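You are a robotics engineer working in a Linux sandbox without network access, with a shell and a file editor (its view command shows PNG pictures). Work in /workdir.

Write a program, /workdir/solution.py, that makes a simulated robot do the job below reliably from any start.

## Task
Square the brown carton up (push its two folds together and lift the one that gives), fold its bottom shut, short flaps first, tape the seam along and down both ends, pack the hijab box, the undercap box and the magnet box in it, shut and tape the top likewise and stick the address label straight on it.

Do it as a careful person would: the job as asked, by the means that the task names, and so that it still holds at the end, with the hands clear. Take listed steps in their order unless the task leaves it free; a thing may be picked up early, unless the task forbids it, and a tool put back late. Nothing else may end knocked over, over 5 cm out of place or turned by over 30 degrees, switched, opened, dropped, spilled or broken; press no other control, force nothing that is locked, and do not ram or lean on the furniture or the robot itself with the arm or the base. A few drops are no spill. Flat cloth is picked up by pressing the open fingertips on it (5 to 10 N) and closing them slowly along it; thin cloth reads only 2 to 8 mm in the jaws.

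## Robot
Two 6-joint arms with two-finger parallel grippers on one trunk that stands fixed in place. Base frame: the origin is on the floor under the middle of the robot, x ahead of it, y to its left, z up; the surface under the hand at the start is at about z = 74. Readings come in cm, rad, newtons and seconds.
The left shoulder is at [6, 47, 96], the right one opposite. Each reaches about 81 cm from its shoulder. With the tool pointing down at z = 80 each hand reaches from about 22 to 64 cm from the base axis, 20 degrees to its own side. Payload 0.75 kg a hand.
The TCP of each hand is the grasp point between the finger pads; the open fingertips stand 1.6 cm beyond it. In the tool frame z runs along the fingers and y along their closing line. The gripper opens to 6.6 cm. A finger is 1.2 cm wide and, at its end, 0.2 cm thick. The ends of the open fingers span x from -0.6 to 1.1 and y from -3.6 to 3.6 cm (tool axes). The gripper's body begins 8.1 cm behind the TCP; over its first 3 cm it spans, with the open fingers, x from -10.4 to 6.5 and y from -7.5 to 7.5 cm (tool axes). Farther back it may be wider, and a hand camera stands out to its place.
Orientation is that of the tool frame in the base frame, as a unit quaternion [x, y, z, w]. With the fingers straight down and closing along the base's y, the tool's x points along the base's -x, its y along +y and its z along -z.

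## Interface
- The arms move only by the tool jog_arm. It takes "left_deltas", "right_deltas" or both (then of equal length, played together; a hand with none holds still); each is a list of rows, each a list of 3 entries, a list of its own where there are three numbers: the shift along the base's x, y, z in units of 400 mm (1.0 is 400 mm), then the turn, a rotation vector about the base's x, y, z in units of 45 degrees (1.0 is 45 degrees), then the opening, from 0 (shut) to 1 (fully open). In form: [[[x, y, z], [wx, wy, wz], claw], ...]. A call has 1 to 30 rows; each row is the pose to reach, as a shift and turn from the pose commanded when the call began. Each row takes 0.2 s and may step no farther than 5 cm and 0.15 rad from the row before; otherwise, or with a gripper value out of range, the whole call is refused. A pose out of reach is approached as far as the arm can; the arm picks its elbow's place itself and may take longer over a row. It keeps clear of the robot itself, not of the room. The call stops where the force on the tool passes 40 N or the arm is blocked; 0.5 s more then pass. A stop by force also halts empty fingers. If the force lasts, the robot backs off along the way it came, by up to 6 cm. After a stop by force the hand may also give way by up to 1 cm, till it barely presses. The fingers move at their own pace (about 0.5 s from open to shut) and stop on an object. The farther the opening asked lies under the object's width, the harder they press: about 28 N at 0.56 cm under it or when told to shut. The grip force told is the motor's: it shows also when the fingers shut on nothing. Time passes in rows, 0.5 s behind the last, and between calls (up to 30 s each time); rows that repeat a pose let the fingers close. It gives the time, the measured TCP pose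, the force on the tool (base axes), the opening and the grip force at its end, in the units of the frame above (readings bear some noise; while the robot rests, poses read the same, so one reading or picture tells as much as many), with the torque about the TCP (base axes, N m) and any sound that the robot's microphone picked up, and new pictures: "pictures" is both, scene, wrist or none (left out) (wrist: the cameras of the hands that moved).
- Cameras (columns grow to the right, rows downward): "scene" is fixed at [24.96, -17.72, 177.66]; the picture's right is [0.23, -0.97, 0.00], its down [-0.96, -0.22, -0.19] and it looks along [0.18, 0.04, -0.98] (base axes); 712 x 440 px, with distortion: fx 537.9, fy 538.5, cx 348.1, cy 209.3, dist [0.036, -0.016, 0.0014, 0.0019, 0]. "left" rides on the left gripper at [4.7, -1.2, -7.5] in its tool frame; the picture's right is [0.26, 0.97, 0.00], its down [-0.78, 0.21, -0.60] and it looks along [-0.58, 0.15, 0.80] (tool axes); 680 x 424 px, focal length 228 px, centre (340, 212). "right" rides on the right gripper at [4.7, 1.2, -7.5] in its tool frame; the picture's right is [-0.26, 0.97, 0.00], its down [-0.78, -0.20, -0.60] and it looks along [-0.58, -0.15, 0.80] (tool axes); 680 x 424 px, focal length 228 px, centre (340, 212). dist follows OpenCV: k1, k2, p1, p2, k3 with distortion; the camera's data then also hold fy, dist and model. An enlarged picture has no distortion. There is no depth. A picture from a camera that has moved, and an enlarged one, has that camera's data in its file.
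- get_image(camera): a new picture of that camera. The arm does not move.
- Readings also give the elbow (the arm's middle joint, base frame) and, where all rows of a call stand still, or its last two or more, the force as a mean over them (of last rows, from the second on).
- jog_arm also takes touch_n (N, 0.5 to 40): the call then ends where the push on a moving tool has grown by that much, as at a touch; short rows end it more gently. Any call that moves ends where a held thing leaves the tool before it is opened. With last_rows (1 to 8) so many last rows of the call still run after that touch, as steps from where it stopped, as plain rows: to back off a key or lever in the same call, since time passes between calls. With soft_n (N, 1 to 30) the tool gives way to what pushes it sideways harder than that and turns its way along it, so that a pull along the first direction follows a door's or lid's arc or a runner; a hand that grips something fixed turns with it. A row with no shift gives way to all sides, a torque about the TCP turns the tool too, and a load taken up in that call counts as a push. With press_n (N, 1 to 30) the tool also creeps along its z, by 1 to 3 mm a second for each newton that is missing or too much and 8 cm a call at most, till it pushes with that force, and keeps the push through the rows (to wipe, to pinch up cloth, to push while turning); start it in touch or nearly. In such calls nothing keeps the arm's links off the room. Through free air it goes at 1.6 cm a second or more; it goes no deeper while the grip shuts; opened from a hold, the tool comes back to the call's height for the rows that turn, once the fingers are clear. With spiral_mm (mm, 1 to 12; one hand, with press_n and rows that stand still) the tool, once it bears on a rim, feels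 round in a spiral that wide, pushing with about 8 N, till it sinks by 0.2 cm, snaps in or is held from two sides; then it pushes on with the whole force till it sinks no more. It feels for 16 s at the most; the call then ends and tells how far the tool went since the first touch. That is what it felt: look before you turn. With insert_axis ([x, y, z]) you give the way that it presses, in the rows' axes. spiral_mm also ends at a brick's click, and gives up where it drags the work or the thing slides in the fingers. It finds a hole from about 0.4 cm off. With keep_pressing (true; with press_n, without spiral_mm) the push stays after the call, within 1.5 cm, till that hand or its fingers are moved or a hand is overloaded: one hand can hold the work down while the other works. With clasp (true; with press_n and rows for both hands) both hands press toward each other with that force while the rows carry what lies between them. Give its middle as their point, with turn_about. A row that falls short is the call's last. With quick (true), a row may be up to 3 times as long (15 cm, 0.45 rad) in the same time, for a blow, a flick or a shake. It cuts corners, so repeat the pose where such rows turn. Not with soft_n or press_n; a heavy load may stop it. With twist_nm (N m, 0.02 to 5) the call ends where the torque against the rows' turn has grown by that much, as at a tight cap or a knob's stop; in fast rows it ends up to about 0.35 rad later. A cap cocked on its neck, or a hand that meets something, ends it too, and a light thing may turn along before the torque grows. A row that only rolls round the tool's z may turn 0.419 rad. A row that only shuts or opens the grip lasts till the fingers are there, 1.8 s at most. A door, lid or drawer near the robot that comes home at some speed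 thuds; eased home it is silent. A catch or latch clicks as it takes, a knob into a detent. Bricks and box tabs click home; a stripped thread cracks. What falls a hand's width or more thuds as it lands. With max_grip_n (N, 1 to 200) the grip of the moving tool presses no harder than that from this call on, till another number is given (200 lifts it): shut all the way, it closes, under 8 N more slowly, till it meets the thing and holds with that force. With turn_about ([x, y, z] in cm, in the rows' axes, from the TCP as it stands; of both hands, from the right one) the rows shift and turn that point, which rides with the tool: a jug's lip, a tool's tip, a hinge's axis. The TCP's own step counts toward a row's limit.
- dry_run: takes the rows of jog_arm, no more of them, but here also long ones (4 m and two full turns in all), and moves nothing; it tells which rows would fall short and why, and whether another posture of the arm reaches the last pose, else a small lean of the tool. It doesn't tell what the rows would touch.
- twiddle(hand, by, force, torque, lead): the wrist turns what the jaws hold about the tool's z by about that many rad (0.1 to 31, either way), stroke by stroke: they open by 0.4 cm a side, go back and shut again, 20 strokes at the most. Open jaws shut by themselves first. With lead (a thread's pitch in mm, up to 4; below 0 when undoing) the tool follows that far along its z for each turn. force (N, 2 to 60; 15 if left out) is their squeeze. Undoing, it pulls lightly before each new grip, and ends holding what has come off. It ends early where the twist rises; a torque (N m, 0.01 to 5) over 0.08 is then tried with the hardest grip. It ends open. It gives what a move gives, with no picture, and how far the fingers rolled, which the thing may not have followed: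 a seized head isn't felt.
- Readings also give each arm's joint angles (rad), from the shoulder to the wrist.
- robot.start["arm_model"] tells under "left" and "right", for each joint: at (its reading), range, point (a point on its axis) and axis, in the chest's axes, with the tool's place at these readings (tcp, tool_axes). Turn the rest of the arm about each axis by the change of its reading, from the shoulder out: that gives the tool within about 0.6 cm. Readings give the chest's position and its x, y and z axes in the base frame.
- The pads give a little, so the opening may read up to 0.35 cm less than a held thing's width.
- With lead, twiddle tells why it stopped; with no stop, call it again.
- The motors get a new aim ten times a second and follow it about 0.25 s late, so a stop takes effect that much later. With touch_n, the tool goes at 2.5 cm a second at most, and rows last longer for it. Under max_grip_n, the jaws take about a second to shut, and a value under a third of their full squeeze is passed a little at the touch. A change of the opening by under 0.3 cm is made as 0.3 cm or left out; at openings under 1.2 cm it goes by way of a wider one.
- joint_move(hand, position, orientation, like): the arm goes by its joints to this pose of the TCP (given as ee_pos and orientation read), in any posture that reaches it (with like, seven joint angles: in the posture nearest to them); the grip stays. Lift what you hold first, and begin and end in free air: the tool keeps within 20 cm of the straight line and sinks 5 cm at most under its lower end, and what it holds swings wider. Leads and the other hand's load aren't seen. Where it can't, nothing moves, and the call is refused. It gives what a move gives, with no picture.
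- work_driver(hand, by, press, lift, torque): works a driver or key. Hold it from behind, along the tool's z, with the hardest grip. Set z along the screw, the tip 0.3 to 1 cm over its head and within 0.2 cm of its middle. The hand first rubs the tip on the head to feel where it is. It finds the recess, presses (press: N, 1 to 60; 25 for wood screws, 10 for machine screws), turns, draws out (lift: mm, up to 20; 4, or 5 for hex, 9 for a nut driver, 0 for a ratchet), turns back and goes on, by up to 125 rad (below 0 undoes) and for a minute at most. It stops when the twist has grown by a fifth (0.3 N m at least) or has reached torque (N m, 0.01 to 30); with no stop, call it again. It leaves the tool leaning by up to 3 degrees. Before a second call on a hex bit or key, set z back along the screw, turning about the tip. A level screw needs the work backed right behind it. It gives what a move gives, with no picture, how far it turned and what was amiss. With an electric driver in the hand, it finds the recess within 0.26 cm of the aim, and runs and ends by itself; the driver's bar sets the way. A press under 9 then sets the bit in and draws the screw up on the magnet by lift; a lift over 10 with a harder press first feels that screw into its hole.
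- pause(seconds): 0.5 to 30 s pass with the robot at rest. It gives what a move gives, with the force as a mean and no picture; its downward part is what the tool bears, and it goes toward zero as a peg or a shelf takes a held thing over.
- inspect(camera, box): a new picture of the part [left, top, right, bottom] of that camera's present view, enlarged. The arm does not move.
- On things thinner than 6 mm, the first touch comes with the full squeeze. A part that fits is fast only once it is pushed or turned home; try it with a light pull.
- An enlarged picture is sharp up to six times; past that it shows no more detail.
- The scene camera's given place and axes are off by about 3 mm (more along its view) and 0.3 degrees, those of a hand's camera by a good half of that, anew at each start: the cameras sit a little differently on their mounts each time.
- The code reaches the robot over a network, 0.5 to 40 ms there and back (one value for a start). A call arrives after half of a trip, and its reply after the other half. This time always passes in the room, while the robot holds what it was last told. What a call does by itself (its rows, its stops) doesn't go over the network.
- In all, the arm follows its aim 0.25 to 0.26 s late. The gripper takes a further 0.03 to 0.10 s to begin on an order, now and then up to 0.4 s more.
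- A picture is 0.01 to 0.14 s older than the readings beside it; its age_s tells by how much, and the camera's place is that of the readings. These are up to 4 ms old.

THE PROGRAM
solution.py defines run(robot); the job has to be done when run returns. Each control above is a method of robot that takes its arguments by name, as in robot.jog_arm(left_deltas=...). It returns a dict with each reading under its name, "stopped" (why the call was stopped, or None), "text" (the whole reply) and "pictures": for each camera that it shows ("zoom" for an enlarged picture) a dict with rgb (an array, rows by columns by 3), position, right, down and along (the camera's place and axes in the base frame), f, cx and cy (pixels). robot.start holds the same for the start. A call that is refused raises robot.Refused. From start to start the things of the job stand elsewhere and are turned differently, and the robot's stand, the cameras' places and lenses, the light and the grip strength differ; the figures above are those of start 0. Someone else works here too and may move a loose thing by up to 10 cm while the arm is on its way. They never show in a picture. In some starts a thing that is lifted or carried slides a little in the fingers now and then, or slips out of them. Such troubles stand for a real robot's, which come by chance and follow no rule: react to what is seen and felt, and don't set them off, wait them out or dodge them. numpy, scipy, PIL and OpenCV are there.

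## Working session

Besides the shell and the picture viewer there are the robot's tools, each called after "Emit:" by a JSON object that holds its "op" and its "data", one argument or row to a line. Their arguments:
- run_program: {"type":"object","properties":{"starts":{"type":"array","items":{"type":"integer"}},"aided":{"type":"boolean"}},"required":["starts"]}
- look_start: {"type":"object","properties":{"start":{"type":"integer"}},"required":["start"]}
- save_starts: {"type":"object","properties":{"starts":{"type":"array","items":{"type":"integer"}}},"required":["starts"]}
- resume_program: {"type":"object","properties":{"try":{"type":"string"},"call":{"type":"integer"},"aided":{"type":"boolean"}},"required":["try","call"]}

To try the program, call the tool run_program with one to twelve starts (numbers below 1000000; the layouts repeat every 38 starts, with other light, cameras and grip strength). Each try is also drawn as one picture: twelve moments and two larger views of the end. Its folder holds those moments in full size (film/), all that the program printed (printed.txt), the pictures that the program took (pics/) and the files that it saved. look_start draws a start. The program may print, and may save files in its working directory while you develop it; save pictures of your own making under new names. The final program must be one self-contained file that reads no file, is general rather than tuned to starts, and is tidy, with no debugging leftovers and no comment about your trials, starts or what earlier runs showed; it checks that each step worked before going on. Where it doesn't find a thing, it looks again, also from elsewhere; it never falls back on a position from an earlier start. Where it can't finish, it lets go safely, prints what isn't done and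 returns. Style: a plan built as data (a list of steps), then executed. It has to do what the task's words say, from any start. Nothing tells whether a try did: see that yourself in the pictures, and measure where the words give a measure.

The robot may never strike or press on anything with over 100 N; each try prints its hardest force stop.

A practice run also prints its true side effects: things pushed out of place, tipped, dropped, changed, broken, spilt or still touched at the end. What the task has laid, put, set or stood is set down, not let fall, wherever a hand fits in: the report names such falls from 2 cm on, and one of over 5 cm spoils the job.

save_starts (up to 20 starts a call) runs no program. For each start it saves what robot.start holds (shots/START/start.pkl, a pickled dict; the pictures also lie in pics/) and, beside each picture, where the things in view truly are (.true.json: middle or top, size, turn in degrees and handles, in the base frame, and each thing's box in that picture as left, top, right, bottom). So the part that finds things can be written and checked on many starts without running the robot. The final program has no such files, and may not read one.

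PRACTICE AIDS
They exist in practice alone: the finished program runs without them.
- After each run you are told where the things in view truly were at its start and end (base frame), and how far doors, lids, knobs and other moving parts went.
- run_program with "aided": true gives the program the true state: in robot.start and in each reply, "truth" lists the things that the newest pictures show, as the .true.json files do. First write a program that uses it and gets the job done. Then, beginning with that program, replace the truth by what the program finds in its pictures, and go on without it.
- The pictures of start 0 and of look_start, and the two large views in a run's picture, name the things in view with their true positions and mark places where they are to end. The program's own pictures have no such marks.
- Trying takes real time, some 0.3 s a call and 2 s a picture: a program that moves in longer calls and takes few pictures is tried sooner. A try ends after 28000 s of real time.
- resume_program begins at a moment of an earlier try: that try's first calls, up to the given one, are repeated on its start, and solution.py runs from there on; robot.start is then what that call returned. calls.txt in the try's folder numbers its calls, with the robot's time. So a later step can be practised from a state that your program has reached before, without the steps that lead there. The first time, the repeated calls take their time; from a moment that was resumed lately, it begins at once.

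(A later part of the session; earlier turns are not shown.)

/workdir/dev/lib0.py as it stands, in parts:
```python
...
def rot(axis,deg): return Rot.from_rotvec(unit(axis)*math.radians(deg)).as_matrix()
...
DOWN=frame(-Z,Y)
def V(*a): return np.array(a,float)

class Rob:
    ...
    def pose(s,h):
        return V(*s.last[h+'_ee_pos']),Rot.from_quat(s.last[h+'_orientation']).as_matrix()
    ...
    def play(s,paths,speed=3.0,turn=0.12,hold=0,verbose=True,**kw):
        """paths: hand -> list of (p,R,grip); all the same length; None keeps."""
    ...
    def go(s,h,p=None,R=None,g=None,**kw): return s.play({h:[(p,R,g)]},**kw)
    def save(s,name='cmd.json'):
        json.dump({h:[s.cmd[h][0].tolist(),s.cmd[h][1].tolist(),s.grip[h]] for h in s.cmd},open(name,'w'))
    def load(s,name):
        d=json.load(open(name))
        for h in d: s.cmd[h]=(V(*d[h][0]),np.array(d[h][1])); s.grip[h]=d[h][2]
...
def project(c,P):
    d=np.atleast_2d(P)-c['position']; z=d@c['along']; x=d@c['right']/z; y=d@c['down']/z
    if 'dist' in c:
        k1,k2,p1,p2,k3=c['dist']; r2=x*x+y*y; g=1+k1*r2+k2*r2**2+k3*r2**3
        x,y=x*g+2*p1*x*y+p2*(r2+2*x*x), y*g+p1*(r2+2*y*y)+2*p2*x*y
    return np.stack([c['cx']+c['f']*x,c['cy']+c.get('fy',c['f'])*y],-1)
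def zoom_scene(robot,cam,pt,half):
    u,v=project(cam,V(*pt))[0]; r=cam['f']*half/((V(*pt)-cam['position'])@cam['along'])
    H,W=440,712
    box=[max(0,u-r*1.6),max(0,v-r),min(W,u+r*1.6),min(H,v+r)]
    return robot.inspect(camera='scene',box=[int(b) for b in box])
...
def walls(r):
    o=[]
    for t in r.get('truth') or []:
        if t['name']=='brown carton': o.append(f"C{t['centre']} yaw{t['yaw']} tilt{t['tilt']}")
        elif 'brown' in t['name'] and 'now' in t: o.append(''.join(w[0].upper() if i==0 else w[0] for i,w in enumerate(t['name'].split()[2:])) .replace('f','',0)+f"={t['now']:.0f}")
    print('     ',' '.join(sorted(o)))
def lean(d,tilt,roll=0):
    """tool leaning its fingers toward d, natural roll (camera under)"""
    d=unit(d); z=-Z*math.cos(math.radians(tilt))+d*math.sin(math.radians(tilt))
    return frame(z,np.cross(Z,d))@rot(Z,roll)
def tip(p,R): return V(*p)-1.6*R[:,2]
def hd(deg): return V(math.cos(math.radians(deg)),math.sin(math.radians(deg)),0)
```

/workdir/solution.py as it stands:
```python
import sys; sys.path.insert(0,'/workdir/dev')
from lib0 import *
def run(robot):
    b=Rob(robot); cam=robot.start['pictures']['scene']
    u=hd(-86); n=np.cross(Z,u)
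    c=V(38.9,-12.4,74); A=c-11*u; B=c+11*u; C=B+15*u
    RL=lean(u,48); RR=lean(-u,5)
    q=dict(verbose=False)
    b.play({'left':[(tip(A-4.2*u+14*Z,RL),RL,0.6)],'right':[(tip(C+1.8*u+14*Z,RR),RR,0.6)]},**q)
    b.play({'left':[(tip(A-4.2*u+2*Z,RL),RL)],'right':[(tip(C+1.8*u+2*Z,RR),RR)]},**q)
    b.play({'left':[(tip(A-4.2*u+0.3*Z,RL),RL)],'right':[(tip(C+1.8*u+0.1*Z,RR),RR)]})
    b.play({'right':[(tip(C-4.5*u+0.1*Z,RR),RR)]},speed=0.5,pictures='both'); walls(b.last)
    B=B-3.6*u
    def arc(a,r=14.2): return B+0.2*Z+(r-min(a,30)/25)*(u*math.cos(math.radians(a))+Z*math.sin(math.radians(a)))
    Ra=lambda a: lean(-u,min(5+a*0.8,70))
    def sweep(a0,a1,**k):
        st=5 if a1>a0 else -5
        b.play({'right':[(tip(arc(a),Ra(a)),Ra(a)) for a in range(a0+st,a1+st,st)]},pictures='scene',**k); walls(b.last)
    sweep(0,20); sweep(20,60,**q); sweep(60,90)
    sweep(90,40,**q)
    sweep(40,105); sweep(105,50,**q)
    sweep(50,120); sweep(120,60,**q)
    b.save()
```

Emit:
{"op": "run_program", "data": {
  "starts": [10],
  "aided": true
}}

```text
start 10: the program ran to its end; ended at 29 s after 12 calls; force stops 0; side effects: swap undercap is still touched; swap hijab is still touched; picture: runs/008_start10/film.png
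truly, at the start (base frame, cm): brown carton middle [38.9, -12.4, 74.2], turned -86.0 degrees; hijab box middle [44.0, 14.5, 75.9], turned -120.0 degrees; brown carton inside top [34.4, -12.6, 81.8], turned -86.0 degrees; undercap box middle [31.1, 13.8, 75.7], turned 18.0 degrees; magnet box middle [38.8, 28.4, 75.3], turned 109.0 degrees; address label middle [57.0, 12.6, 81.5], turned -98.0 degrees; brown carton left bottom flap middle [30.2, -9.4, 74.8], turned to 0.0 degrees (shut 90.0, open 0.0); brown carton left wall middle [38.6, -8.8, 74.8], turned to 2.0 degrees (shut 90.0, open 0.0); brown carton front bottom flap middle [30.0, -12.9, 74.2], turned to 0.0 degrees (shut 90.0, open 0.0); brown carton left top flap middle [47.1, -8.3, 74.8], turned to 0.0 degrees (shut 90.0, open 0.0); rung bracket middle [38.3, 35.5, 76.1], turned -90.0 degrees; rung bracket middle [44.1, 35.5, 76.1], turned -86.0 degrees; brown carton front top flap middle [47.7, -11.8, 74.2], turned to 0.0 degrees (shut 90.0, open 0.0); brown carton back bottom flap middle [31.0, -27.9, 75.1], turned to 0.0 degrees (shut 90.0, open 0.0); rung bracket middle [32.5, 35.5, 76.1], turned -94.0 degrees; brown carton back wall middle [39.8, -27.3, 75.1], turned to 178.0 degrees (shut 90.0, open 0.0)
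truly, at the end (base frame, cm): brown carton middle [37.8, -7.5, 74.2], turned -85.0 degrees; hijab box middle [44.6, 13.8, 75.9], turned -119.0 degrees; brown carton inside top [33.4, -7.8, 81.8], turned -85.0 degrees; undercap box middle [31.2, 13.6, 75.9], turned 18.0 degrees; magnet box middle [38.8, 28.4, 75.3], turned 109.0 degrees; address label middle [57.0, 12.6, 81.5], turned -98.0 degrees; brown carton left wall middle [37.5, -4.0, 74.8], turned to 2.0 degrees (shut 90.0, open 0.0); brown carton left top flap middle [46.0, -3.3, 74.8], turned to 0.0 degrees (shut 90.0, open 0.0); brown carton left bottom flap middle [29.1, -4.7, 74.8], turned to 0.0 degrees (shut 90.0, open 0.0); brown carton back wall middle [39.0, -22.4, 75.1], turned to 178.0 degrees (shut 90.0, open 0.0); brown carton front top flap middle [46.7, -6.8, 74.2], turned to 0.0 degrees (shut 90.0, open 0.0); brown carton front bottom flap middle [28.9, -8.2, 74.2], turned to 0.0 degrees (shut 90.0, open 0.0); brown carton back bottom flap middle [30.1, -23.1, 75.1], turned to 0.0 degrees (shut 90.0, open 0.0); brown carton back top flap middle [47.8, -21.7, 75.1], turned to 0.0 degrees (shut 90.0, open 0.0); label feeder middle [59.6, 12.2, 77.7], turned -98.0 degrees; red tape gun middle [47.4, -47.5, 76.9], turned 21.0 degrees
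truly, parts that move: brown carton left bottom flap turns from 90 (shut) to 0 (open) degrees: 0 at the start, 0 to 0 on the way, 0 at the end; brown carton left wall turns from 90 (shut) to 0 (open) degrees: 2 at the start, 2 to 2 on the way, 2 at the end; brown carton front bottom flap turns from 90 (shut) to 0 (open) degrees: 0 at the start, 0 to 0 on the way, 0 at the end; brown carton left top flap turns from 90 (shut) to 0 (open) degrees: 0 at the start, 0 to 0 on the way, 0 at the end; brown carton front top flap turns from 90 (shut) to 0 (open) degrees: 0 at the start, 0 to 0 on the way, 0 at the end; brown carton back bottom flap turns from 90 (shut) to 0 (open) degrees: 0 at the start, 0 to 0 on the way, 0 at the end; brown carton back wall turns from 90 (shut) to 0 (open) degrees: 178 at the start, 178 to 178 on the way, 178 at the end; brown carton back top flap turns from 90 (shut) to 0 (open) degrees: 0 at the start, 0 to 0 on the way, 0 at the end
t=5.6 (0.4s) l p=[37.98  3.58 77.19] e=[ 0.22 -0.37  1.82] eR=[-1.9 -1.4 -1.6] F=[-8.3  8.4 22.2] op=3.92  
t=5.6 (0.4s) r p=[ 41.13 -40.27  76.52] e=[0.28 0.   0.83] eR=[0.4 1.4 0.1] F=[2.3 1.2 4.8] op=4.0  
t=8.7 (2.9s) r p=[ 40.04 -34.24  76.23] e=[-0.37 -0.25  0.54] eR=[ 0.3  1.8 -0.2] F=[-8.9 -3.8  4.2] op=4.0  
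      Bbf=0 Btf=0 Bw=178 C[37.9, -8.1, 74.2] yaw-85.0 tilt0 Ftf=0 Lbf=0 Ltf=0 Lw=2 Rbf=-0 Rtf=-0 Rw=2
t=10.1 (1.1s) r p=[ 39.83 -32.88  80.13] e=[-0.5   0.04 -0.15] eR=[-0.   2.3  0.6] F=[ 8.2  0.7 -7. ] op=4.0  
      Bbf=0 Btf=0 Bw=178 C[37.8, -7.5, 74.2] yaw-85.0 tilt0 Ftf=0 Lbf=0 Ltf=0 Lw=2 Rbf=-0 Rtf=-0 Rw=2
      Btf=0 Bw=178 C[37.8, -7.5, 74.2] yaw-85.0 tilt0 Fbf=0 Ftf=0 Lbf=0 Ltf=0 Lw=2 Rbf=-0 Rtf=-0 Rw=2
t=13.9 (1.2s) r p=[ 39.13 -21.3   88.12] e=[-0.39 -0.02  0.37] eR=[0.2 1.  1.5] F=[-8.  -2.2  4.6] op=4.0  
      Bbf=0 Btf=0 Bw=178 C[37.8, -7.5, 74.2] yaw-85.0 tilt0 Fbf=0 Ftf=0 Lbf=0 Ltf=0 Lw=2 Rbf=-0 Rw=2
      Bbf=0 Bw=178 C[37.8, -7.5, 74.2] yaw-85.0 tilt0 Fbf=0 Ftf=0 Lbf=0 Ltf=0 Lw=2 Rbf=-0 Rtf=-0 Rw=2
t=19.7 (2.0s) r p=[ 38.73 -18.2   87.66] e=[-0.56 -0.27  0.36] eR=[0.2 1.3 1.3] F=[-8.3 -2.7  4.8] op=4.0  
      Bbf=0 Btf=0 Bw=178 C[37.8, -7.5, 74.2] yaw-85.0 tilt0 Fbf=0 Ftf=0 Lbf=0 Ltf=0 Lw=2 Rbf=-0 Rw=2
      Bbf=0 Bw=178 C[37.8, -7.5, 74.2] yaw-85.0 tilt0 Fbf=0 Ftf=0 Lbf=0 Ltf=0 Lw=2 Rbf=-0 Rtf=-0 Rw=2
t=25.7 (2.2s) r p=[ 38.65 -15.02  86.41] e=[-0.42 -0.22  0.4 ] eR=[0.1 1.4 1. ] F=[-7.8 -4.3  5.3] op=4.0  
      Bbf=0 Btf=0 Bw=178 C[37.8, -7.5, 74.2] yaw-85.0 tilt0 Fbf=0 Ftf=0 Lbf=0 Ltf=0 Lw=2 Rbf=-0 Rw=2
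      Bbf=0 Bw=178 C[37.8, -7.5, 74.2] yaw-85.0 tilt0 Fbf=0 Ftf=0 Lbf=0 Ltf=0 Lw=2 Rbf=-0 Rtf=-0 Rw=2
```

```bash
cd /workdir; sed -i 's/A-4.2\*u/A-1.2*u/g; s/C-4.5\*u/C-2.0*u/; s/B=B-3.6\*u/B=B-1.0*u/; s/lean(u,48)/lean(u,44)/; s/min(5+a\*0.8,70)/min(5+max(0,a-10)*0.9,70)/' solution.py
```

```text
(no output)
```

Emit:
{"op": "run_program", "data": {
  "starts": [10],
  "aided": true
}}

```text
start 10: the program ran to its end; ended at 27 s after 12 calls; force stops 0; side effects: swap carton left is still touched; picture: runs/009_start10/film.png
truly, at the start (base frame, cm): brown carton middle [38.9, -12.4, 74.2], turned -86.0 degrees; hijab box middle [44.0, 14.5, 75.9], turned -120.0 degrees; brown carton inside top [34.4, -12.6, 81.8], turned -86.0 degrees; undercap box middle [31.1, 13.8, 75.7], turned 18.0 degrees; magnet box middle [38.8, 28.4, 75.3], turned 109.0 degrees; address label middle [57.0, 12.6, 81.5], turned -98.0 degrees; brown carton left bottom flap middle [30.2, -9.4, 74.8], turned to 0.0 degrees (shut 90.0, open 0.0); brown carton left wall middle [38.6, -8.8, 74.8], turned to 2.0 degrees (shut 90.0, open 0.0); brown carton front bottom flap middle [30.0, -12.9, 74.2], turned to 0.0 degrees (shut 90.0, open 0.0); brown carton left top flap middle [47.1, -8.3, 74.8], turned to 0.0 degrees (shut 90.0, open 0.0); rung bracket middle [38.3, 35.5, 76.1], turned -90.0 degrees; rung bracket middle [44.1, 35.5, 76.1], turned -86.0 degrees; brown carton front top flap middle [47.7, -11.8, 74.2], turned to 0.0 degrees (shut 90.0, open 0.0); brown carton back bottom flap middle [31.0, -27.9, 75.1], turned to 0.0 degrees (shut 90.0, open 0.0); rung bracket middle [32.5, 35.5, 76.1], turned -94.0 degrees; brown carton back wall middle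 [39.8, -27.3, 75.1], turned to 178.0 degrees (shut 90.0, open 0.0)
truly, at the end (base frame, cm): brown carton middle [38.6, -11.3, 74.2], turned -88.0 degrees; hijab box middle [44.0, 14.5, 75.9], turned -120.0 degrees; brown carton inside top [34.1, -11.5, 81.8], turned -88.0 degrees; undercap box middle [31.1, 13.8, 75.7], turned 18.0 degrees; magnet box middle [38.8, 28.4, 75.3], turned 109.0 degrees; address label middle [57.0, 12.6, 81.5], turned -98.0 degrees; brown carton left wall middle [38.4, -7.8, 74.8], turned to 2.0 degrees (shut 90.0, open 0.0); brown carton left bottom flap middle [29.9, -8.1, 74.8], turned to 0.0 degrees (shut 90.0, open 0.0); brown carton back wall middle [39.2, -26.2, 75.1], turned to 178.0 degrees (shut 90.0, open 0.0); brown carton left top flap middle [46.9, -7.4, 74.8], turned to 0.0 degrees (shut 90.0, open 0.0); brown carton back bottom flap middle [30.3, -26.6, 75.1], turned to 0.1 degrees (shut 90.0, open 0.0); brown carton front bottom flap middle [29.7, -11.6, 74.2], turned to 0.0 degrees (shut 90.0, open 0.0); brown carton back top flap middle [48.1, -25.9, 75.1], turned to 0.1 degrees (shut 90.0, open 0.0); brown carton front top flap middle [47.4, -10.9, 74.2], turned to 0.0 degrees (shut 90.0, open 0.0); red tape gun middle [47.4, -47.5, 76.9], turned 21.0 degrees; label feeder middle [59.6, 12.2, 77.7], turned -98.0 degrees
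truly, parts that move: brown carton left bottom flap turns from 90 (shut) to 0 (open) degrees: 0 at the start, 0 to 0 on the way, 0 at the end; brown carton left wall turns from 90 (shut) to 0 (open) degrees: 2 at the start, 2 to 2 on the way, 2 at the end; brown carton front bottom flap turns from 90 (shut) to 0 (open) degrees: 0 at the start, 0 to 0 on the way, 0 at the end; brown carton left top flap turns from 90 (shut) to 0 (open) degrees: 0 at the start, 0 to 0 on the way, 0 at the end; brown carton front top flap turns from 90 (shut) to 0 (open) degrees: 0 at the start, 0 to 0 on the way, 0 at the end; brown carton back bottom flap turns from 90 (shut) to 0 (open) degrees: 0 at the start, 0 to 0.1 on the way, 0.1 at the end; brown carton back wall turns from 90 (shut) to 0 (open) degrees: 178 at the start, 178 to 178 on the way, 178 at the end; brown carton back top flap turns from 90 (shut) to 0 (open) degrees: 0 at the start, 0 to 0.1 on the way, 0.1 at the end
t=5.4 (0.3s) l p=[37.82  1.01 76.23] e=[-0.15  0.13  0.78] eR=[-0.9  0.6 -0.8] F=[-9.6 12.9 16.2] op=3.92  
t=5.4 (0.3s) r p=[ 41.12 -40.21  76.56] e=[0.27 0.06 0.87] eR=[0.4 1.4 0. ] F=[2.3 1.2 4.8] op=4.0  
t=7.5 (2.4s) r p=[ 40.37 -37.42  76.31] e=[-0.21 -0.94  0.62] eR=[ 0.1  1.8 -1. ] F=[-4.3 -5.7  5.9] op=3.98  
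      Bbf=0 Btf=0 Bw=178 C[38.7, -11.1, 74.2] yaw-86.0 tilt0 Lbf=0 Ltf=0 Lw=2 Rbf=-0 Rtf=-0 Rw=2
t=9.0 (1.4s) r p=[ 39.95 -35.18  80.25] e=[-0.55  0.14 -0.09] eR=[0.1 2.3 0.2] F=[10.9  3.2 -7.6] op=4.0  
      Bbf=0 Btf=0 Bw=178 C[38.5, -11.2, 74.2] yaw-87.0 tilt0 Fbf=-0 Lbf=0 Ltf=0 Lw=2 Rbf=-0 Rtf=-0 Rw=2
      Btf=0 Bw=178 C[38.5, -11.2, 74.2] yaw-87.0 tilt0 Fbf=-0 Ftf=0 Lbf=0 Ltf=0 Lw=2 Rbf=-0 Rtf=-0 Rw=2
t=12.8 (1.6s) r p=[ 39.4  -23.81  88.19] e=[-0.3   0.07  0.44] eR=[0.4 1.4 1.3] F=[-6.5 -1.   4.4] op=4.0  
      Bbf=0 Btf=0 Bw=178 C[38.5, -11.2, 74.2] yaw-87.0 tilt0 Fbf=-0 Ftf=0 Lbf=0 Ltf=0 Lw=2 Rtf=-0 Rw=2
      Bbf=0 Btf=0 Bw=178 C[38.5, -11.2, 74.2] yaw-87.0 tilt0 Fbf=-0 Lbf=0 Ltf=0 Lw=2 Rbf=-0 Rtf=-0 Rw=2
t=18.5 (2.0s) r p=[ 38.9  -20.82  87.7 ] e=[-0.57 -0.3   0.4 ] eR=[0.1 1.4 1.1] F=[-8.  -3.1  4.2] op=4.0  
      Bbf=0 Btf=0 Bw=178 C[38.5, -11.2, 74.2] yaw-87.0 tilt0 Fbf=-0 Ftf=0 Lbf=0 Ltf=0 Lw=2 Rbf=-0 Rw=2
      Bbf=0 Btf=0 Bw=178 C[38.6, -11.2, 74.2] yaw-87.0 tilt0 Fbf=0 Lbf=0 Ltf=0 Lw=2 Rbf=-0 Rtf=-0 Rw=2
t=24.6 (2.1s) r p=[ 38.84 -17.58  86.45] e=[-0.41 -0.19  0.44] eR=[0.2 1.5 1.1] F=[-7.9 -3.8  5.3] op=4.0  
      Bbf=0 Btf=0 Bw=178 C[38.6, -11.3, 74.2] yaw-88.0 tilt0 Fbf=0 Ftf=0 Lbf=0 Ltf=0 Lw=2 Rbf=-0 Rw=2
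      Bbf=0 Btf=0 Bw=178 C[38.6, -11.3, 74.2] yaw-88.0 tilt0 Fbf=0 Lbf=0 Ltf=0 Lw=2 Rbf=-0 Rtf=-0 Rw=2
```

```bash
cd /workdir; cat > solution.py <<'EOF'
import sys; sys.path.insert(0,'/workdir/dev')
from lib0 import *
def run(robot):
    b=Rob(robot); cam=robot.start['pictures']['scene']; q=dict(verbose=False)
    R=lean(hd(50),90); P=V(45,-5,105)
    b.play({'left':[((30,45,105),DOWN)],'right':[(P,R,1.0)]},**q)
    import pickle; out=[]
    for roll,g in((0,1),(0,0),(90,0),(-90,1)):
        b.go('right',P,R@rot(Z,roll),g,hold=3,**q)
        z=zoom_scene(robot,cam,P-7*R[:,2],12)['pictures']['zoom']; out.append((z,b.pose('right')))
    pickle.dump(out,open('out.pkl','wb'))
EOF
```

```text
(no output)
```

Emit:
{"op": "run_program", "data": {
  "starts": [20]
}}

```text
start 20: the program ran to its end; ended at 14 s after 10 calls; force stops 0; side effects: none; picture: runs/010_start20/film.png
truly, at the start (base frame, cm): brown carton middle [48.4, -13.1, 74.2], turned -94.0 degrees; hijab box middle [37.5, 8.0, 75.9], turned 2.0 degrees; brown carton inside top [43.9, -12.8, 81.8], turned -94.0 degrees; undercap box middle [49.8, 5.1, 75.7], turned -98.0 degrees; magnet box middle [37.3, 27.8, 75.3], turned 108.0 degrees; address label middle [56.0, 19.0, 81.5], turned -90.0 degrees; brown carton front bottom flap middle [39.5, -12.5, 74.2], turned to 0.0 degrees (shut 90.0, open 0.0); brown carton left bottom flap middle [40.1, -9.0, 74.8], turned to 0.0 degrees (shut 90.0, open 0.0); brown carton back bottom flap middle [38.5, -27.4, 75.1], turned to 0.0 degrees (shut 90.0, open 0.0); brown carton left wall middle [48.6, -9.6, 74.8], turned to 2.0 degrees (shut 90.0, open 0.0); brown carton back wall middle [47.4, -28.0, 75.1], turned to 178.0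 degrees (shut 90.0, open 0.0); rung bracket middle [38.3, 35.5, 76.1], turned -90.0 degrees; label feeder middle [58.6, 19.0, 77.7], turned -90.0 degrees; brown carton left top flap middle [57.1, -10.1, 74.8], turned to 0.0 degrees (shut 90.0, open 0.0); brown carton front top flap middle [57.2, -13.7, 74.2], turned to 0.0 degrees (shut 90.0, open 0.0); rung bracket middle [32.5, 35.5, 76.1], turned -94.0 degrees
truly, at the end (base frame, cm): brown carton middle [48.4, -13.1, 74.2], turned -94.0 degrees; hijab box middle [37.5, 8.0, 75.9], turned 2.0 degrees; brown carton inside top [43.9, -12.8, 81.8], turned -94.0 degrees; undercap box middle [49.8, 5.1, 75.7], turned -98.0 degrees; magnet box middle [37.3, 27.8, 75.3], turned 108.0 degrees; address label middle [56.0, 19.0, 81.5], turned -90.0 degrees; rung bracket middle [32.5, 35.5, 76.1], turned -94.0 degrees; brown carton left bottom flap middle [40.1, -9.0, 74.8], turned to 0.0 degrees (shut 90.0, open 0.0); brown carton left wall middle [48.6, -9.6, 74.8], turned to 2.0 degrees (shut 90.0, open 0.0); rung bracket middle [38.3, 35.5, 76.1], turned -90.0 degrees; brown carton front bottom flap middle [39.5, -12.5, 74.2], turned to 0.0 degrees (shut 90.0, open 0.0); rung bracket middle [44.1, 35.5, 76.1], turned -86.0 degrees; brown carton left top flap middle [57.1, -10.1, 74.8], turned to 0.0 degrees (shut 90.0, open 0.0); rung middle [46.5, 40.7, 75.9], turned 0.0 degrees; rung middle [46.5, 45.5, 75.9], turned 0.0 degrees; brown carton front top flap middle [57.2, -13.7, 74.2], turned to 0.0 degrees (shut 90.0, open 0.0)
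truly, parts that move: brown carton front bottom flap turns from 90 (shut) to 0 (open) degrees: 0 at the start, 0 to 0 on the way, 0 at the end; brown carton left bottom flap turns from 90 (shut) to 0 (open) degrees: 0 at the start, 0 to 0 on the way, 0 at the end; brown carton back bottom flap turns from 90 (shut) to 0 (open) degrees: 0 at the start, 0 to 0 on the way, 0 at the end; brown carton left wall turns from 90 (shut) to 0 (open) degrees: 2 at the start, 2 to 2 on the way, 2 at the end; brown carton back wall turns from 90 (shut) to 0 (open) degrees: 178 at the start, 178 to 178 on the way, 178 at the end; brown carton left top flap turns from 90 (shut) to 0 (open) degrees: 0 at the start, 0 to 0 on the way, 0 at the end; brown carton front top flap turns from 90 (shut) to 0 (open) degrees: 0 at the start, 0 to 0 on the way, 0 at the end
```

```bash
cd /workdir; cat > /tmp/a.py <<'EOF'
import sys,pickle,glob; sys.path.insert(0,'/workdir/dev')
from lib0 import *
out=pickle.load(open(sorted(glob.glob('runs/*'))[-1]+'/out.pkl','rb'))
ims=[]
for i,(z,(p,R)) in enumerate(out):
    a=1 if i<2 else 0
    s=28; zz=np.arange(-22*s,4*s)/s; ww=np.arange(-12*s,12*s)/s
    P=p+zz[None,:,None]*R[:,2]+ww[:,None,None]*R[:,a]
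    uv=project(z,P.reshape(-1,3)).reshape(len(ww),len(zz),2).astype(np.float32)
    im=cv2.remap(z['rgb'],uv[...,0],uv[...,1],cv2.INTER_LINEAR); im=(255*(im/255.)**0.6).astype(np.uint8)
    for k in range(-20,4,2): cv2.line(im,((k+22)*s,0),((k+22)*s,2000),(0,255,0) if k==0 else (90,160,90),1); cv2.putText(im,str(k),((k+22)*s+2,12),0,0.4,(255,255,0))
    for k in range(-10,12,2): cv2.line(im,(0,(k+12)*s),(2000,(k+12)*s),(0,255,0) if k==0 else (90,160,90),1); cv2.putText(im,'xy'[a]+str(k),(2,(k+12)*s-2),0,0.4,(255,255,0))
    ims.append(im); print((z['position']-p)@R)
cv2.imwrite('v/a.png',np.vstack([np.hstack(ims[:2]),np.hstack(ims[2:])])[...,::-1])
EOF
python3 /tmp/a.py
```

```text
[-67.32  24.85 -22.67]
[-67.38  24.75 -22.74]
[-66.76  26.25 -23.41]
[ 37.68 -63.48  12.94]
```

View /workdir/v/a.png

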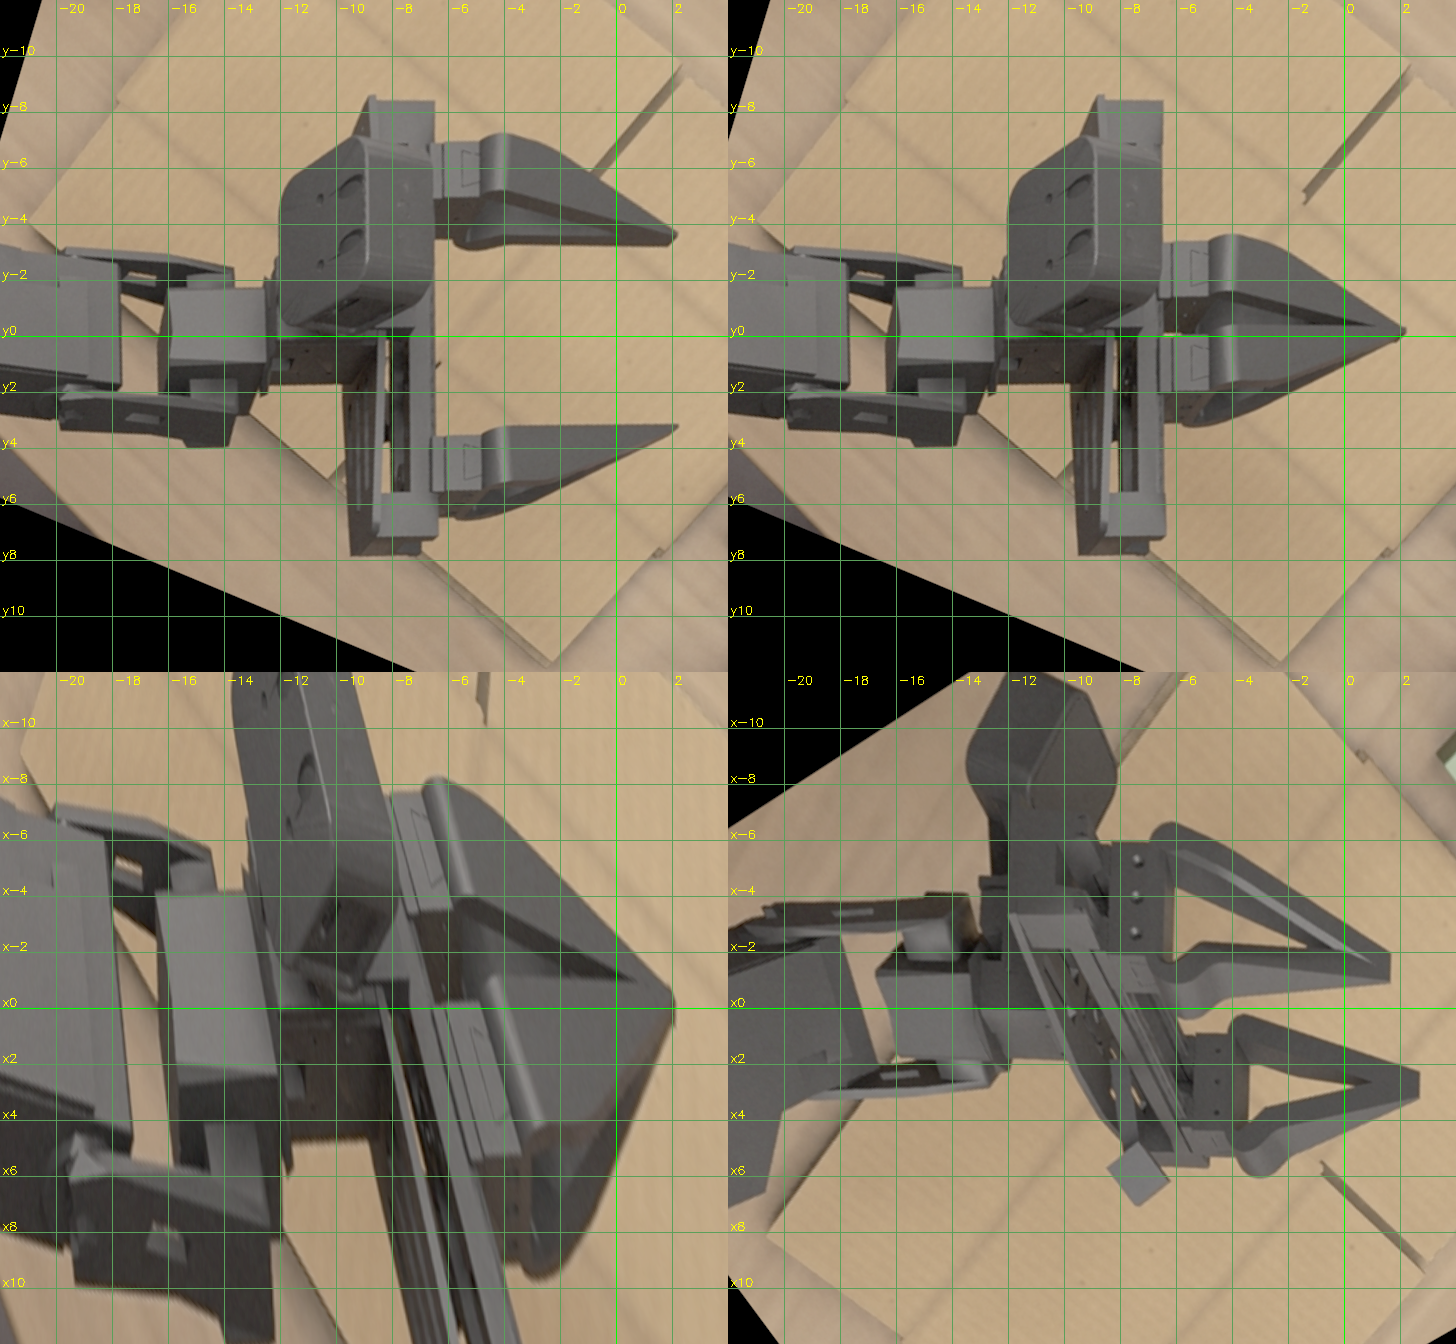

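```bash
cd /workdir; cat > dev/kin.py <<'EOF'
import math, numpy as np
SH={'left':np.array([6,47,96.]),'right':np.array([6,-47,96.])}
SG={'left':-1,'right':1}
L1=math.hypot(30,6); A1=math.atan2(6,30); L2=30.0; L3=20.0
LO=np.array([-3.05,-1.81,0.035,-3.05,-1.83,-3.05]); HI=np.array([3.05,1.22,3.10,3.05,2.19,3.05])
def Rz(a): c,s=math.cos(a),math.sin(a); return np.array([[c,-s,0],[s,c,0],[0,0,1]])
def Ry(a): c,s=math.cos(a),math.sin(a); return np.array([[c,0,s],[0,1,0],[-s,0,c]])
def ik(h,p,R,near=None):
    w=np.asarray(p)-L3*R[:,2]-SH[h]; a=math.atan2(w[1],w[0]); r=math.hypot(w[0],w[1]); d=math.hypot(r,w[2])
    slack=L1+L2-d; d=min(d,L1+L2-1e-6)
    el=math.acos((d*d-L1*L1-L2*L2)/(2*L1*L2))
    q2=math.atan2(r,w[2])-math.atan2(L2*math.sin(el),L1+L2*math.cos(el))-A1; q4=el+A1
    M=(Rz(a)@Ry(q2+q4)).T@R; b=math.acos(np.clip(M[2,2],-1,1)); q5=math.atan2(M[1,2],M[0,2]); q7=math.atan2(M[2,1],-M[2,0])
    s=SG[h]; wrap=lambda x:(x+math.pi)%(2*math.pi)-math.pi
    sols=[np.array([s*a,q2,q4,s*q5,b,s*q7]),np.array([s*a,q2,q4,s*wrap(q5+math.pi),-b,s*wrap(q7+math.pi)])]
    if near is None: return sols[0],slack
    for q in sols:
        for i in(3,5): q[i]=near[i]+wrap(q[i]-near[i])
    return min(sols,key=lambda q:np.abs(q-near).sum()),slack
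def joints(r,h): return np.delete(np.array(r[h+'_joint angles']),2)
def links(h,q):
    R1=Rz(SG[h]*q[0]); e=SH[h]+R1@Ry(q[1])@[6,0,30]; return e,e+R1@Ry(q[1]+q[2])@[0,0,30]
EOF
echo "from kin import *" >> dev/lib0.py
python3 - <<'EOF'
import sys; sys.path.insert(0,'/workdir/dev')
from lib0 import *
print(ik('left',V(34.64,6.39,102.21),Rot.from_quat([0.001,1,0.007,-0.004]).as_matrix()))
for roll in(90,-90): 
    for t in (40,60,20): print(roll,t,ik('right',V(41,-33,76),lean(hd(95),t,roll)), ik('right',V(38,-10,86),lean(hd(95),t,roll)))
EOF
cat > solution.py <<'EOF'
import sys; sys.path.insert(0,'/workdir/dev')
from lib0 import *
def run(robot):
    b=Rob(robot); cam=robot.start['pictures']['scene']
    u=hd(-85); n=np.cross(Z,u)
    c=V(38.6,-7.2,74); A=c-11*u; B=c+11*u; C=B+15*u
    RL=lean(u,44); RR=lean(-u,42,-90)
    q=dict(verbose=False)
    def low(p,R,half=1.5):   # TCP for the lower fingertip at p
        y=R[:,1]*np.sign(R[2,1]); return p-1.6*R[:,2]+half*y
    b.play({'left':[(tip(A-1.2*u+14*Z,RL),RL,0.6)],'right':[(low(C+2*u+14*Z,RR),RR,0.45)]},**q)
    b.play({'left':[(tip(A-1.2*u+2*Z,RL),RL)],'right':[(low(C+2*u+2*Z,RR),RR)]},**q)
    b.play({'left':[(tip(A-1.2*u+0.5*Z,RL),RL)],'right':[(low(C+2*u-0.2*Z,RR),RR)]})
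    b.play({'right':[(low(C-2.2*u-0.2*Z,RR),RR)]},speed=0.5,pictures='both'); walls(b.last)
    B=B-0.6*u
    def arc(a,r=13.4): return B+0.3*Z+r*(u*math.cos(math.radians(a))+Z*math.sin(math.radians(a)))
    Ra=lambda a: lean(-u,42+min(a,40)*0.3,-90)
    def sweep(a0,a1,**k):
        st=5 if a1>a0 else -5
        b.play({'right':[(low(arc(a),Ra(a)),Ra(a)) for a in range(a0+st,a1+st,st)]},pictures='scene',**k); walls(b.last)
    sweep(0,20); sweep(20,60,**q); sweep(60,90)
    sweep(90,40,**q)
    sweep(40,105); sweep(105,50,**q)
    sweep(50,120); sweep(120,60,**q)
    b.save()
EOF
```

```text
(array([ 0.96,  0.52,  0.94, -0.  ,  1.69,  0.95]), 4.129484244279318)
90 40 (array([ 0.03,  0.59,  2.05,  1.01,  0.86, -0.88]), 24.15231651179888) (array([ 0.63,  0.44,  1.84,  0.98,  0.73, -0.17]), 19.234890660355916)
90 60 (array([-0.09,  0.76,  1.98,  1.2 ,  1.16, -1.14]), 22.60014427722809) (array([ 0.53,  0.51,  1.95,  1.54,  0.9 , -0.75]), 21.699735012038666)
90 20 (array([ 0.2 ,  0.49,  2.05,  0.6 ,  0.65, -0.38]), 24.25988962407711) (array([0.75, 0.46, 1.65, 0.37, 0.85, 0.44]), 15.305985195341734)
-90 40 (array([0.03, 0.59, 2.05, 1.01, 0.86, 2.26]), 24.15231651179888) (array([0.63, 0.44, 1.84, 0.98, 0.73, 2.97]), 19.234890660355916)
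-90 60 (array([-0.09,  0.76,  1.98,  1.2 ,  1.16,  2.  ]), 22.60014427722809) (array([0.53, 0.51, 1.95, 1.54, 0.9 , 2.39]), 21.699735012038666)
-90 20 (array([0.2 , 0.49, 2.05, 0.6 , 0.65, 2.76]), 24.25988962407711) (array([ 0.75,  0.46,  1.65,  0.37,  0.85, -2.7 ]), 15.305985195341734)
```

Emit:
{"op": "run_program", "data": {
  "starts": [22],
  "aided": true
}}

```text
start 22: the program ran to its end; ended at 29 s after 13 calls; force stops 0; side effects: swap undercap is still touched; picture: runs/011_start22/film.png
truly, at the start (base frame, cm): brown carton middle [38.6, -7.2, 74.2], turned -85.0 degrees; hijab box middle [48.9, 30.0, 75.9], turned -92.0 degrees; brown carton inside top [34.2, -7.5, 81.8], turned -85.0 degrees; undercap box middle [47.6, 11.6, 75.7], turned 17.0 degrees; magnet box middle [34.1, 22.8, 75.3], turned -104.0 degrees; address label middle [60.0, 24.3, 81.5], turned -60.0 degrees; rung bracket middle [38.3, 40.5, 76.1], turned -90.0 degrees; brown carton left bottom flap middle [29.9, -4.4, 74.8], turned to 0.0 degrees (shut 90.0, open 0.0); brown carton front bottom flap middle [29.8, -7.9, 74.2], turned to 0.0 degrees (shut 90.0, open 0.0); rung bracket middle [44.1, 40.5, 76.1], turned -86.0 degrees; brown carton left wall middle [38.4, -3.7, 74.8], turned to 2.0 degrees (shut 90.0, open 0.0); rung bracket middle [32.5, 40.5, 76.1], turned -94.0 degrees; rung bracket middle [49.9, 40.5, 76.1], turned -94.0 degrees; brown carton back bottom flap middle [31.0, -22.8, 75.1], turned to 0.0 degrees (shut 90.0, open 0.0); brown carton back wall middle [39.9, -22.1, 75.1], turned to 178.0 degrees (shut 90.0, open 0.0); rung middle [46.5, 45.7, 75.9], turned 0.0 degrees
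truly, at the end (base frame, cm): brown carton middle [40.9, -3.4, 74.2], turned -81.0 degrees; hijab box middle [48.9, 30.0, 75.9], turned -92.0 degrees; brown carton inside top [36.5, -4.1, 81.8], turned -81.0 degrees; undercap box middle [49.0, 12.0, 75.7], turned 9.0 degrees; magnet box middle [34.1, 22.8, 75.3], turned -104.0 degrees; address label middle [60.0, 24.3, 81.5], turned -60.0 degrees; brown carton left wall middle [40.2, 0.3, 76.4], turned to 14.2 degrees (shut 90.0, open 0.0); brown carton left top flap middle [48.6, 1.7, 76.4], turned to -0.0 degrees (shut 90.0, open 0.0); brown carton left bottom flap middle [31.9, -1.1, 76.4], turned to -0.0 degrees (shut 90.0, open 0.0); brown carton back wall middle [43.2, -17.8, 78.2], turned to 165.8 degrees (shut 90.0, open 0.0); brown carton back bottom flap middle [34.5, -19.2, 78.2], turned to -0.0 degrees (shut 90.0, open 0.0); brown carton right wall middle [43.9, -21.5, 76.0], turned to 14.2 degrees (shut 90.0, open 0.0); brown carton right bottom flap middle [35.5, -22.9, 76.0], turned to -0.0 degrees (shut 90.0, open 0.0); brown carton front top flap middle [49.6, -2.0, 74.2], turned to -0.0 degrees (shut 90.0, open 0.0); brown carton front bottom flap middle [32.1, -4.9, 74.2], turned to 0.0 degrees (shut 90.0, open 0.0); brown carton back top flap middle [52.0, -16.3, 78.2], turned to -0.0 degrees (shut 90.0, open 0.0)
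truly, parts that move: brown carton left bottom flap turns from 90 (shut) to 0 (open) degrees: 0 at the start, 0 to 0 on the way, -0 at the end; brown carton front bottom flap turns from 90 (shut) to 0 (open) degrees: 0 at the start, 0 to 0 on the way, 0 at the end; brown carton left wall turns from 90 (shut) to 0 (open) degrees: 2 at the start, 2 to 15.5 on the way, 14.2 at the end; brown carton back bottom flap turns from 90 (shut) to 0 (open) degrees: 0 at the start, 0 to 0 on the way, -0 at the end; brown carton back wall turns from 90 (shut) to 0 (open) degrees: 178 at the start, 164.5 to 178 on the way, 165.8 at the end; brown carton left top flap turns from 90 (shut) to 0 (open) degrees: 0 at the start, 0 to 0 on the way, -0 at the end; brown carton back top flap turns from 90 (shut) to 0 (open) degrees: 0 at the start, 0 to 0 on the way, -0 at the end; brown carton front top flap turns from 90 (shut) to 0 (open) degrees: 0 at the start, 0 to 0 on the way, -0 at the end
t=8.3 (0.3s) l p=[37.11  6.47 75.67] e=[-0.33  0.41  0.02] eR=[-0.4  1.2 -0.5] F=[-4.7  5.7  5.9] op=4.0  
t=8.3 (0.3s) r p=[ 40.66 -35.03  76.78] e=[-0.38  0.02  0.79] eR=[-1.3  1.1  1. ] F=[-3.2 -0.2  4.8] op=3.0  
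t=10.7 (2.0s) r p=[ 40.62 -30.97  76.53] e=[-0.05 -0.1   0.54] eR=[-1.2  0.6  0.7] F=[4.1 0.3 2.5] op=3.0  
      Bbf=0 Btf=0 Bw=178 C[38.1, -5.0, 74.2] yaw-85.0 tilt0 Ftf=0 Lbf=0 Ltf=0 Lw=2 Rbf=-0 Rtf=-0 Rw=2
t=12.0 (1.4s) r p=[ 40.49 -30.74  80.71] e=[-0.13 -0.45 -0.36] eR=[-1.7  1.4  0.3] F=[ 8.3 -2.6 -7.7] op=3.02  
      Bbf=0 Btf=0 Bw=178 C[38.2, -4.9, 75.4] yaw-85.0 tilt6 Ftf=0 Lbf=0 Ltf=0 Lw=2 Rbf=-0 Rtf=-0 Rw=2
      Bbf=0 Btf=0 Bw=178 C[39.3, -3.7, 77.5] yaw-83.0 tilt18 Ftf=0 Lbf=0 Ltf=0 Lw=2 Rbf=-0 Rtf=-0 Rw=2
t=15.5 (1.4s) r p=[ 43.04 -27.69  89.37] e=[0. 0. 0.] eR=[0. 0. 0.] F=[ 1.7 -0.1  1.5] op=3.01 stopped in row 4 (right hand): the arm was blocked (hand on something outside); the commanded pose is now the  
      Btf=0 Bw=178 C[39.5, -3.5, 78.0] yaw-82.0 tilt20 Fbf=0 Ftf=0 Lbf=0 Ltf=0 Lw=2 Rbf=-0 Rtf=-0 Rw=2
      Bbf=-0 Bw=164 C[40.9, -3.4, 74.2] yaw-81.0 tilt0 Fbf=0 Ftf=0 Lbf=-0 Ltf=-0 Lw=16 Rbf=-0 Rtf=-0 Rw=16
t=20.4 (1.6s) r p=[ 38.82 -14.43  89.45] e=[-0.42  0.09  0.05] eR=[-0.3 -0.3  0.8] F=[-7.7 -5.4  1.7] op=3.0  
      Bbf=-0 Btf=-0 Bw=166 C[40.9, -3.4, 74.2] yaw-81.0 tilt0 Fbf=0 Ftf=-0 Lbf=-0 Ltf=-0 Lw=14 Rbf=-0 Rw=14
      Bbf=-0 Bw=166 C[40.9, -3.4, 74.2] yaw-81.0 tilt0 Fbf=0 Ftf=-0 Lbf=-0 Ltf=-0 Lw=14 Rbf=-0 Rtf=-0 Rw=14
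t=26.5 (1.6s) r p=[ 38.62 -11.4   88.09] e=[-0.34 -0.1   0.03] eR=[-0.4 -0.2  0.7] F=[-7.9 -6.1  3.4] op=3.0  
      Bbf=-0 Btf=-0 Bw=166 C[40.9, -3.4, 74.2] yaw-81.0 tilt0 Fbf=0 Ftf=-0 Lbf=-0 Ltf=-0 Lw=14 Rbf=-0 Rw=14
      Bbf=-0 Btf=-0 Bw=166 C[40.9, -3.4, 74.2] yaw-81.0 tilt0 Fbf=0 Ftf=-0 Lbf=-0 Ltf=-0 Lw=14 Rbf=-0 Rw=14
```

```bash
cd /workdir; cat > solution.py <<'EOF'
import sys; sys.path.insert(0,'/workdir/dev')
from lib0 import *
def run(robot):
    b=Rob(robot); cam=robot.start['pictures']['scene']
    u=hd(-85); n=np.cross(Z,u)
    c=V(38.6,-7.2,74); A=c-11*u; B=c+11*u; C=B+15*u
    RL=lean(u,22); RR=lean(-u,42,90)
    q=dict(verbose=False)
    def low(p,R,half=1.5):   # TCP for the lower fingertip at p
        y=R[:,1]*np.sign(R[2,1]); return p-1.6*R[:,2]+half*y
    b.play({'left':[(tip(A-1.5*u+14*Z,RL),RL,0.7)],'right':[(low(C+2*u+14*Z,RR),RR,0.45)]},**q)
    b.play({'left':[(tip(A-1.5*u+2*Z,RL),RL)],'right':[(low(C+2*u+2*Z,RR),RR)]},**q)
    b.play({'left':[(tip(A-1.5*u-0.3*Z,RL),RL)],'right':[(low(C+2*u-0.2*Z,RR),RR)]})
    b.play({'right':[(low(C-2.2*u-0.2*Z,RR),RR)]},speed=0.5,pictures='both'); walls(b.last)
    for d in (2.2,3,3.7,4.4,5.1):
        b.play({'right':[(low(C-d*u+3*Z,RR),RR)],'left':[(None,)]},speed=1,pictures='scene'); walls(b.last)
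    b.save()
EOF
```

```text
(no output)
```

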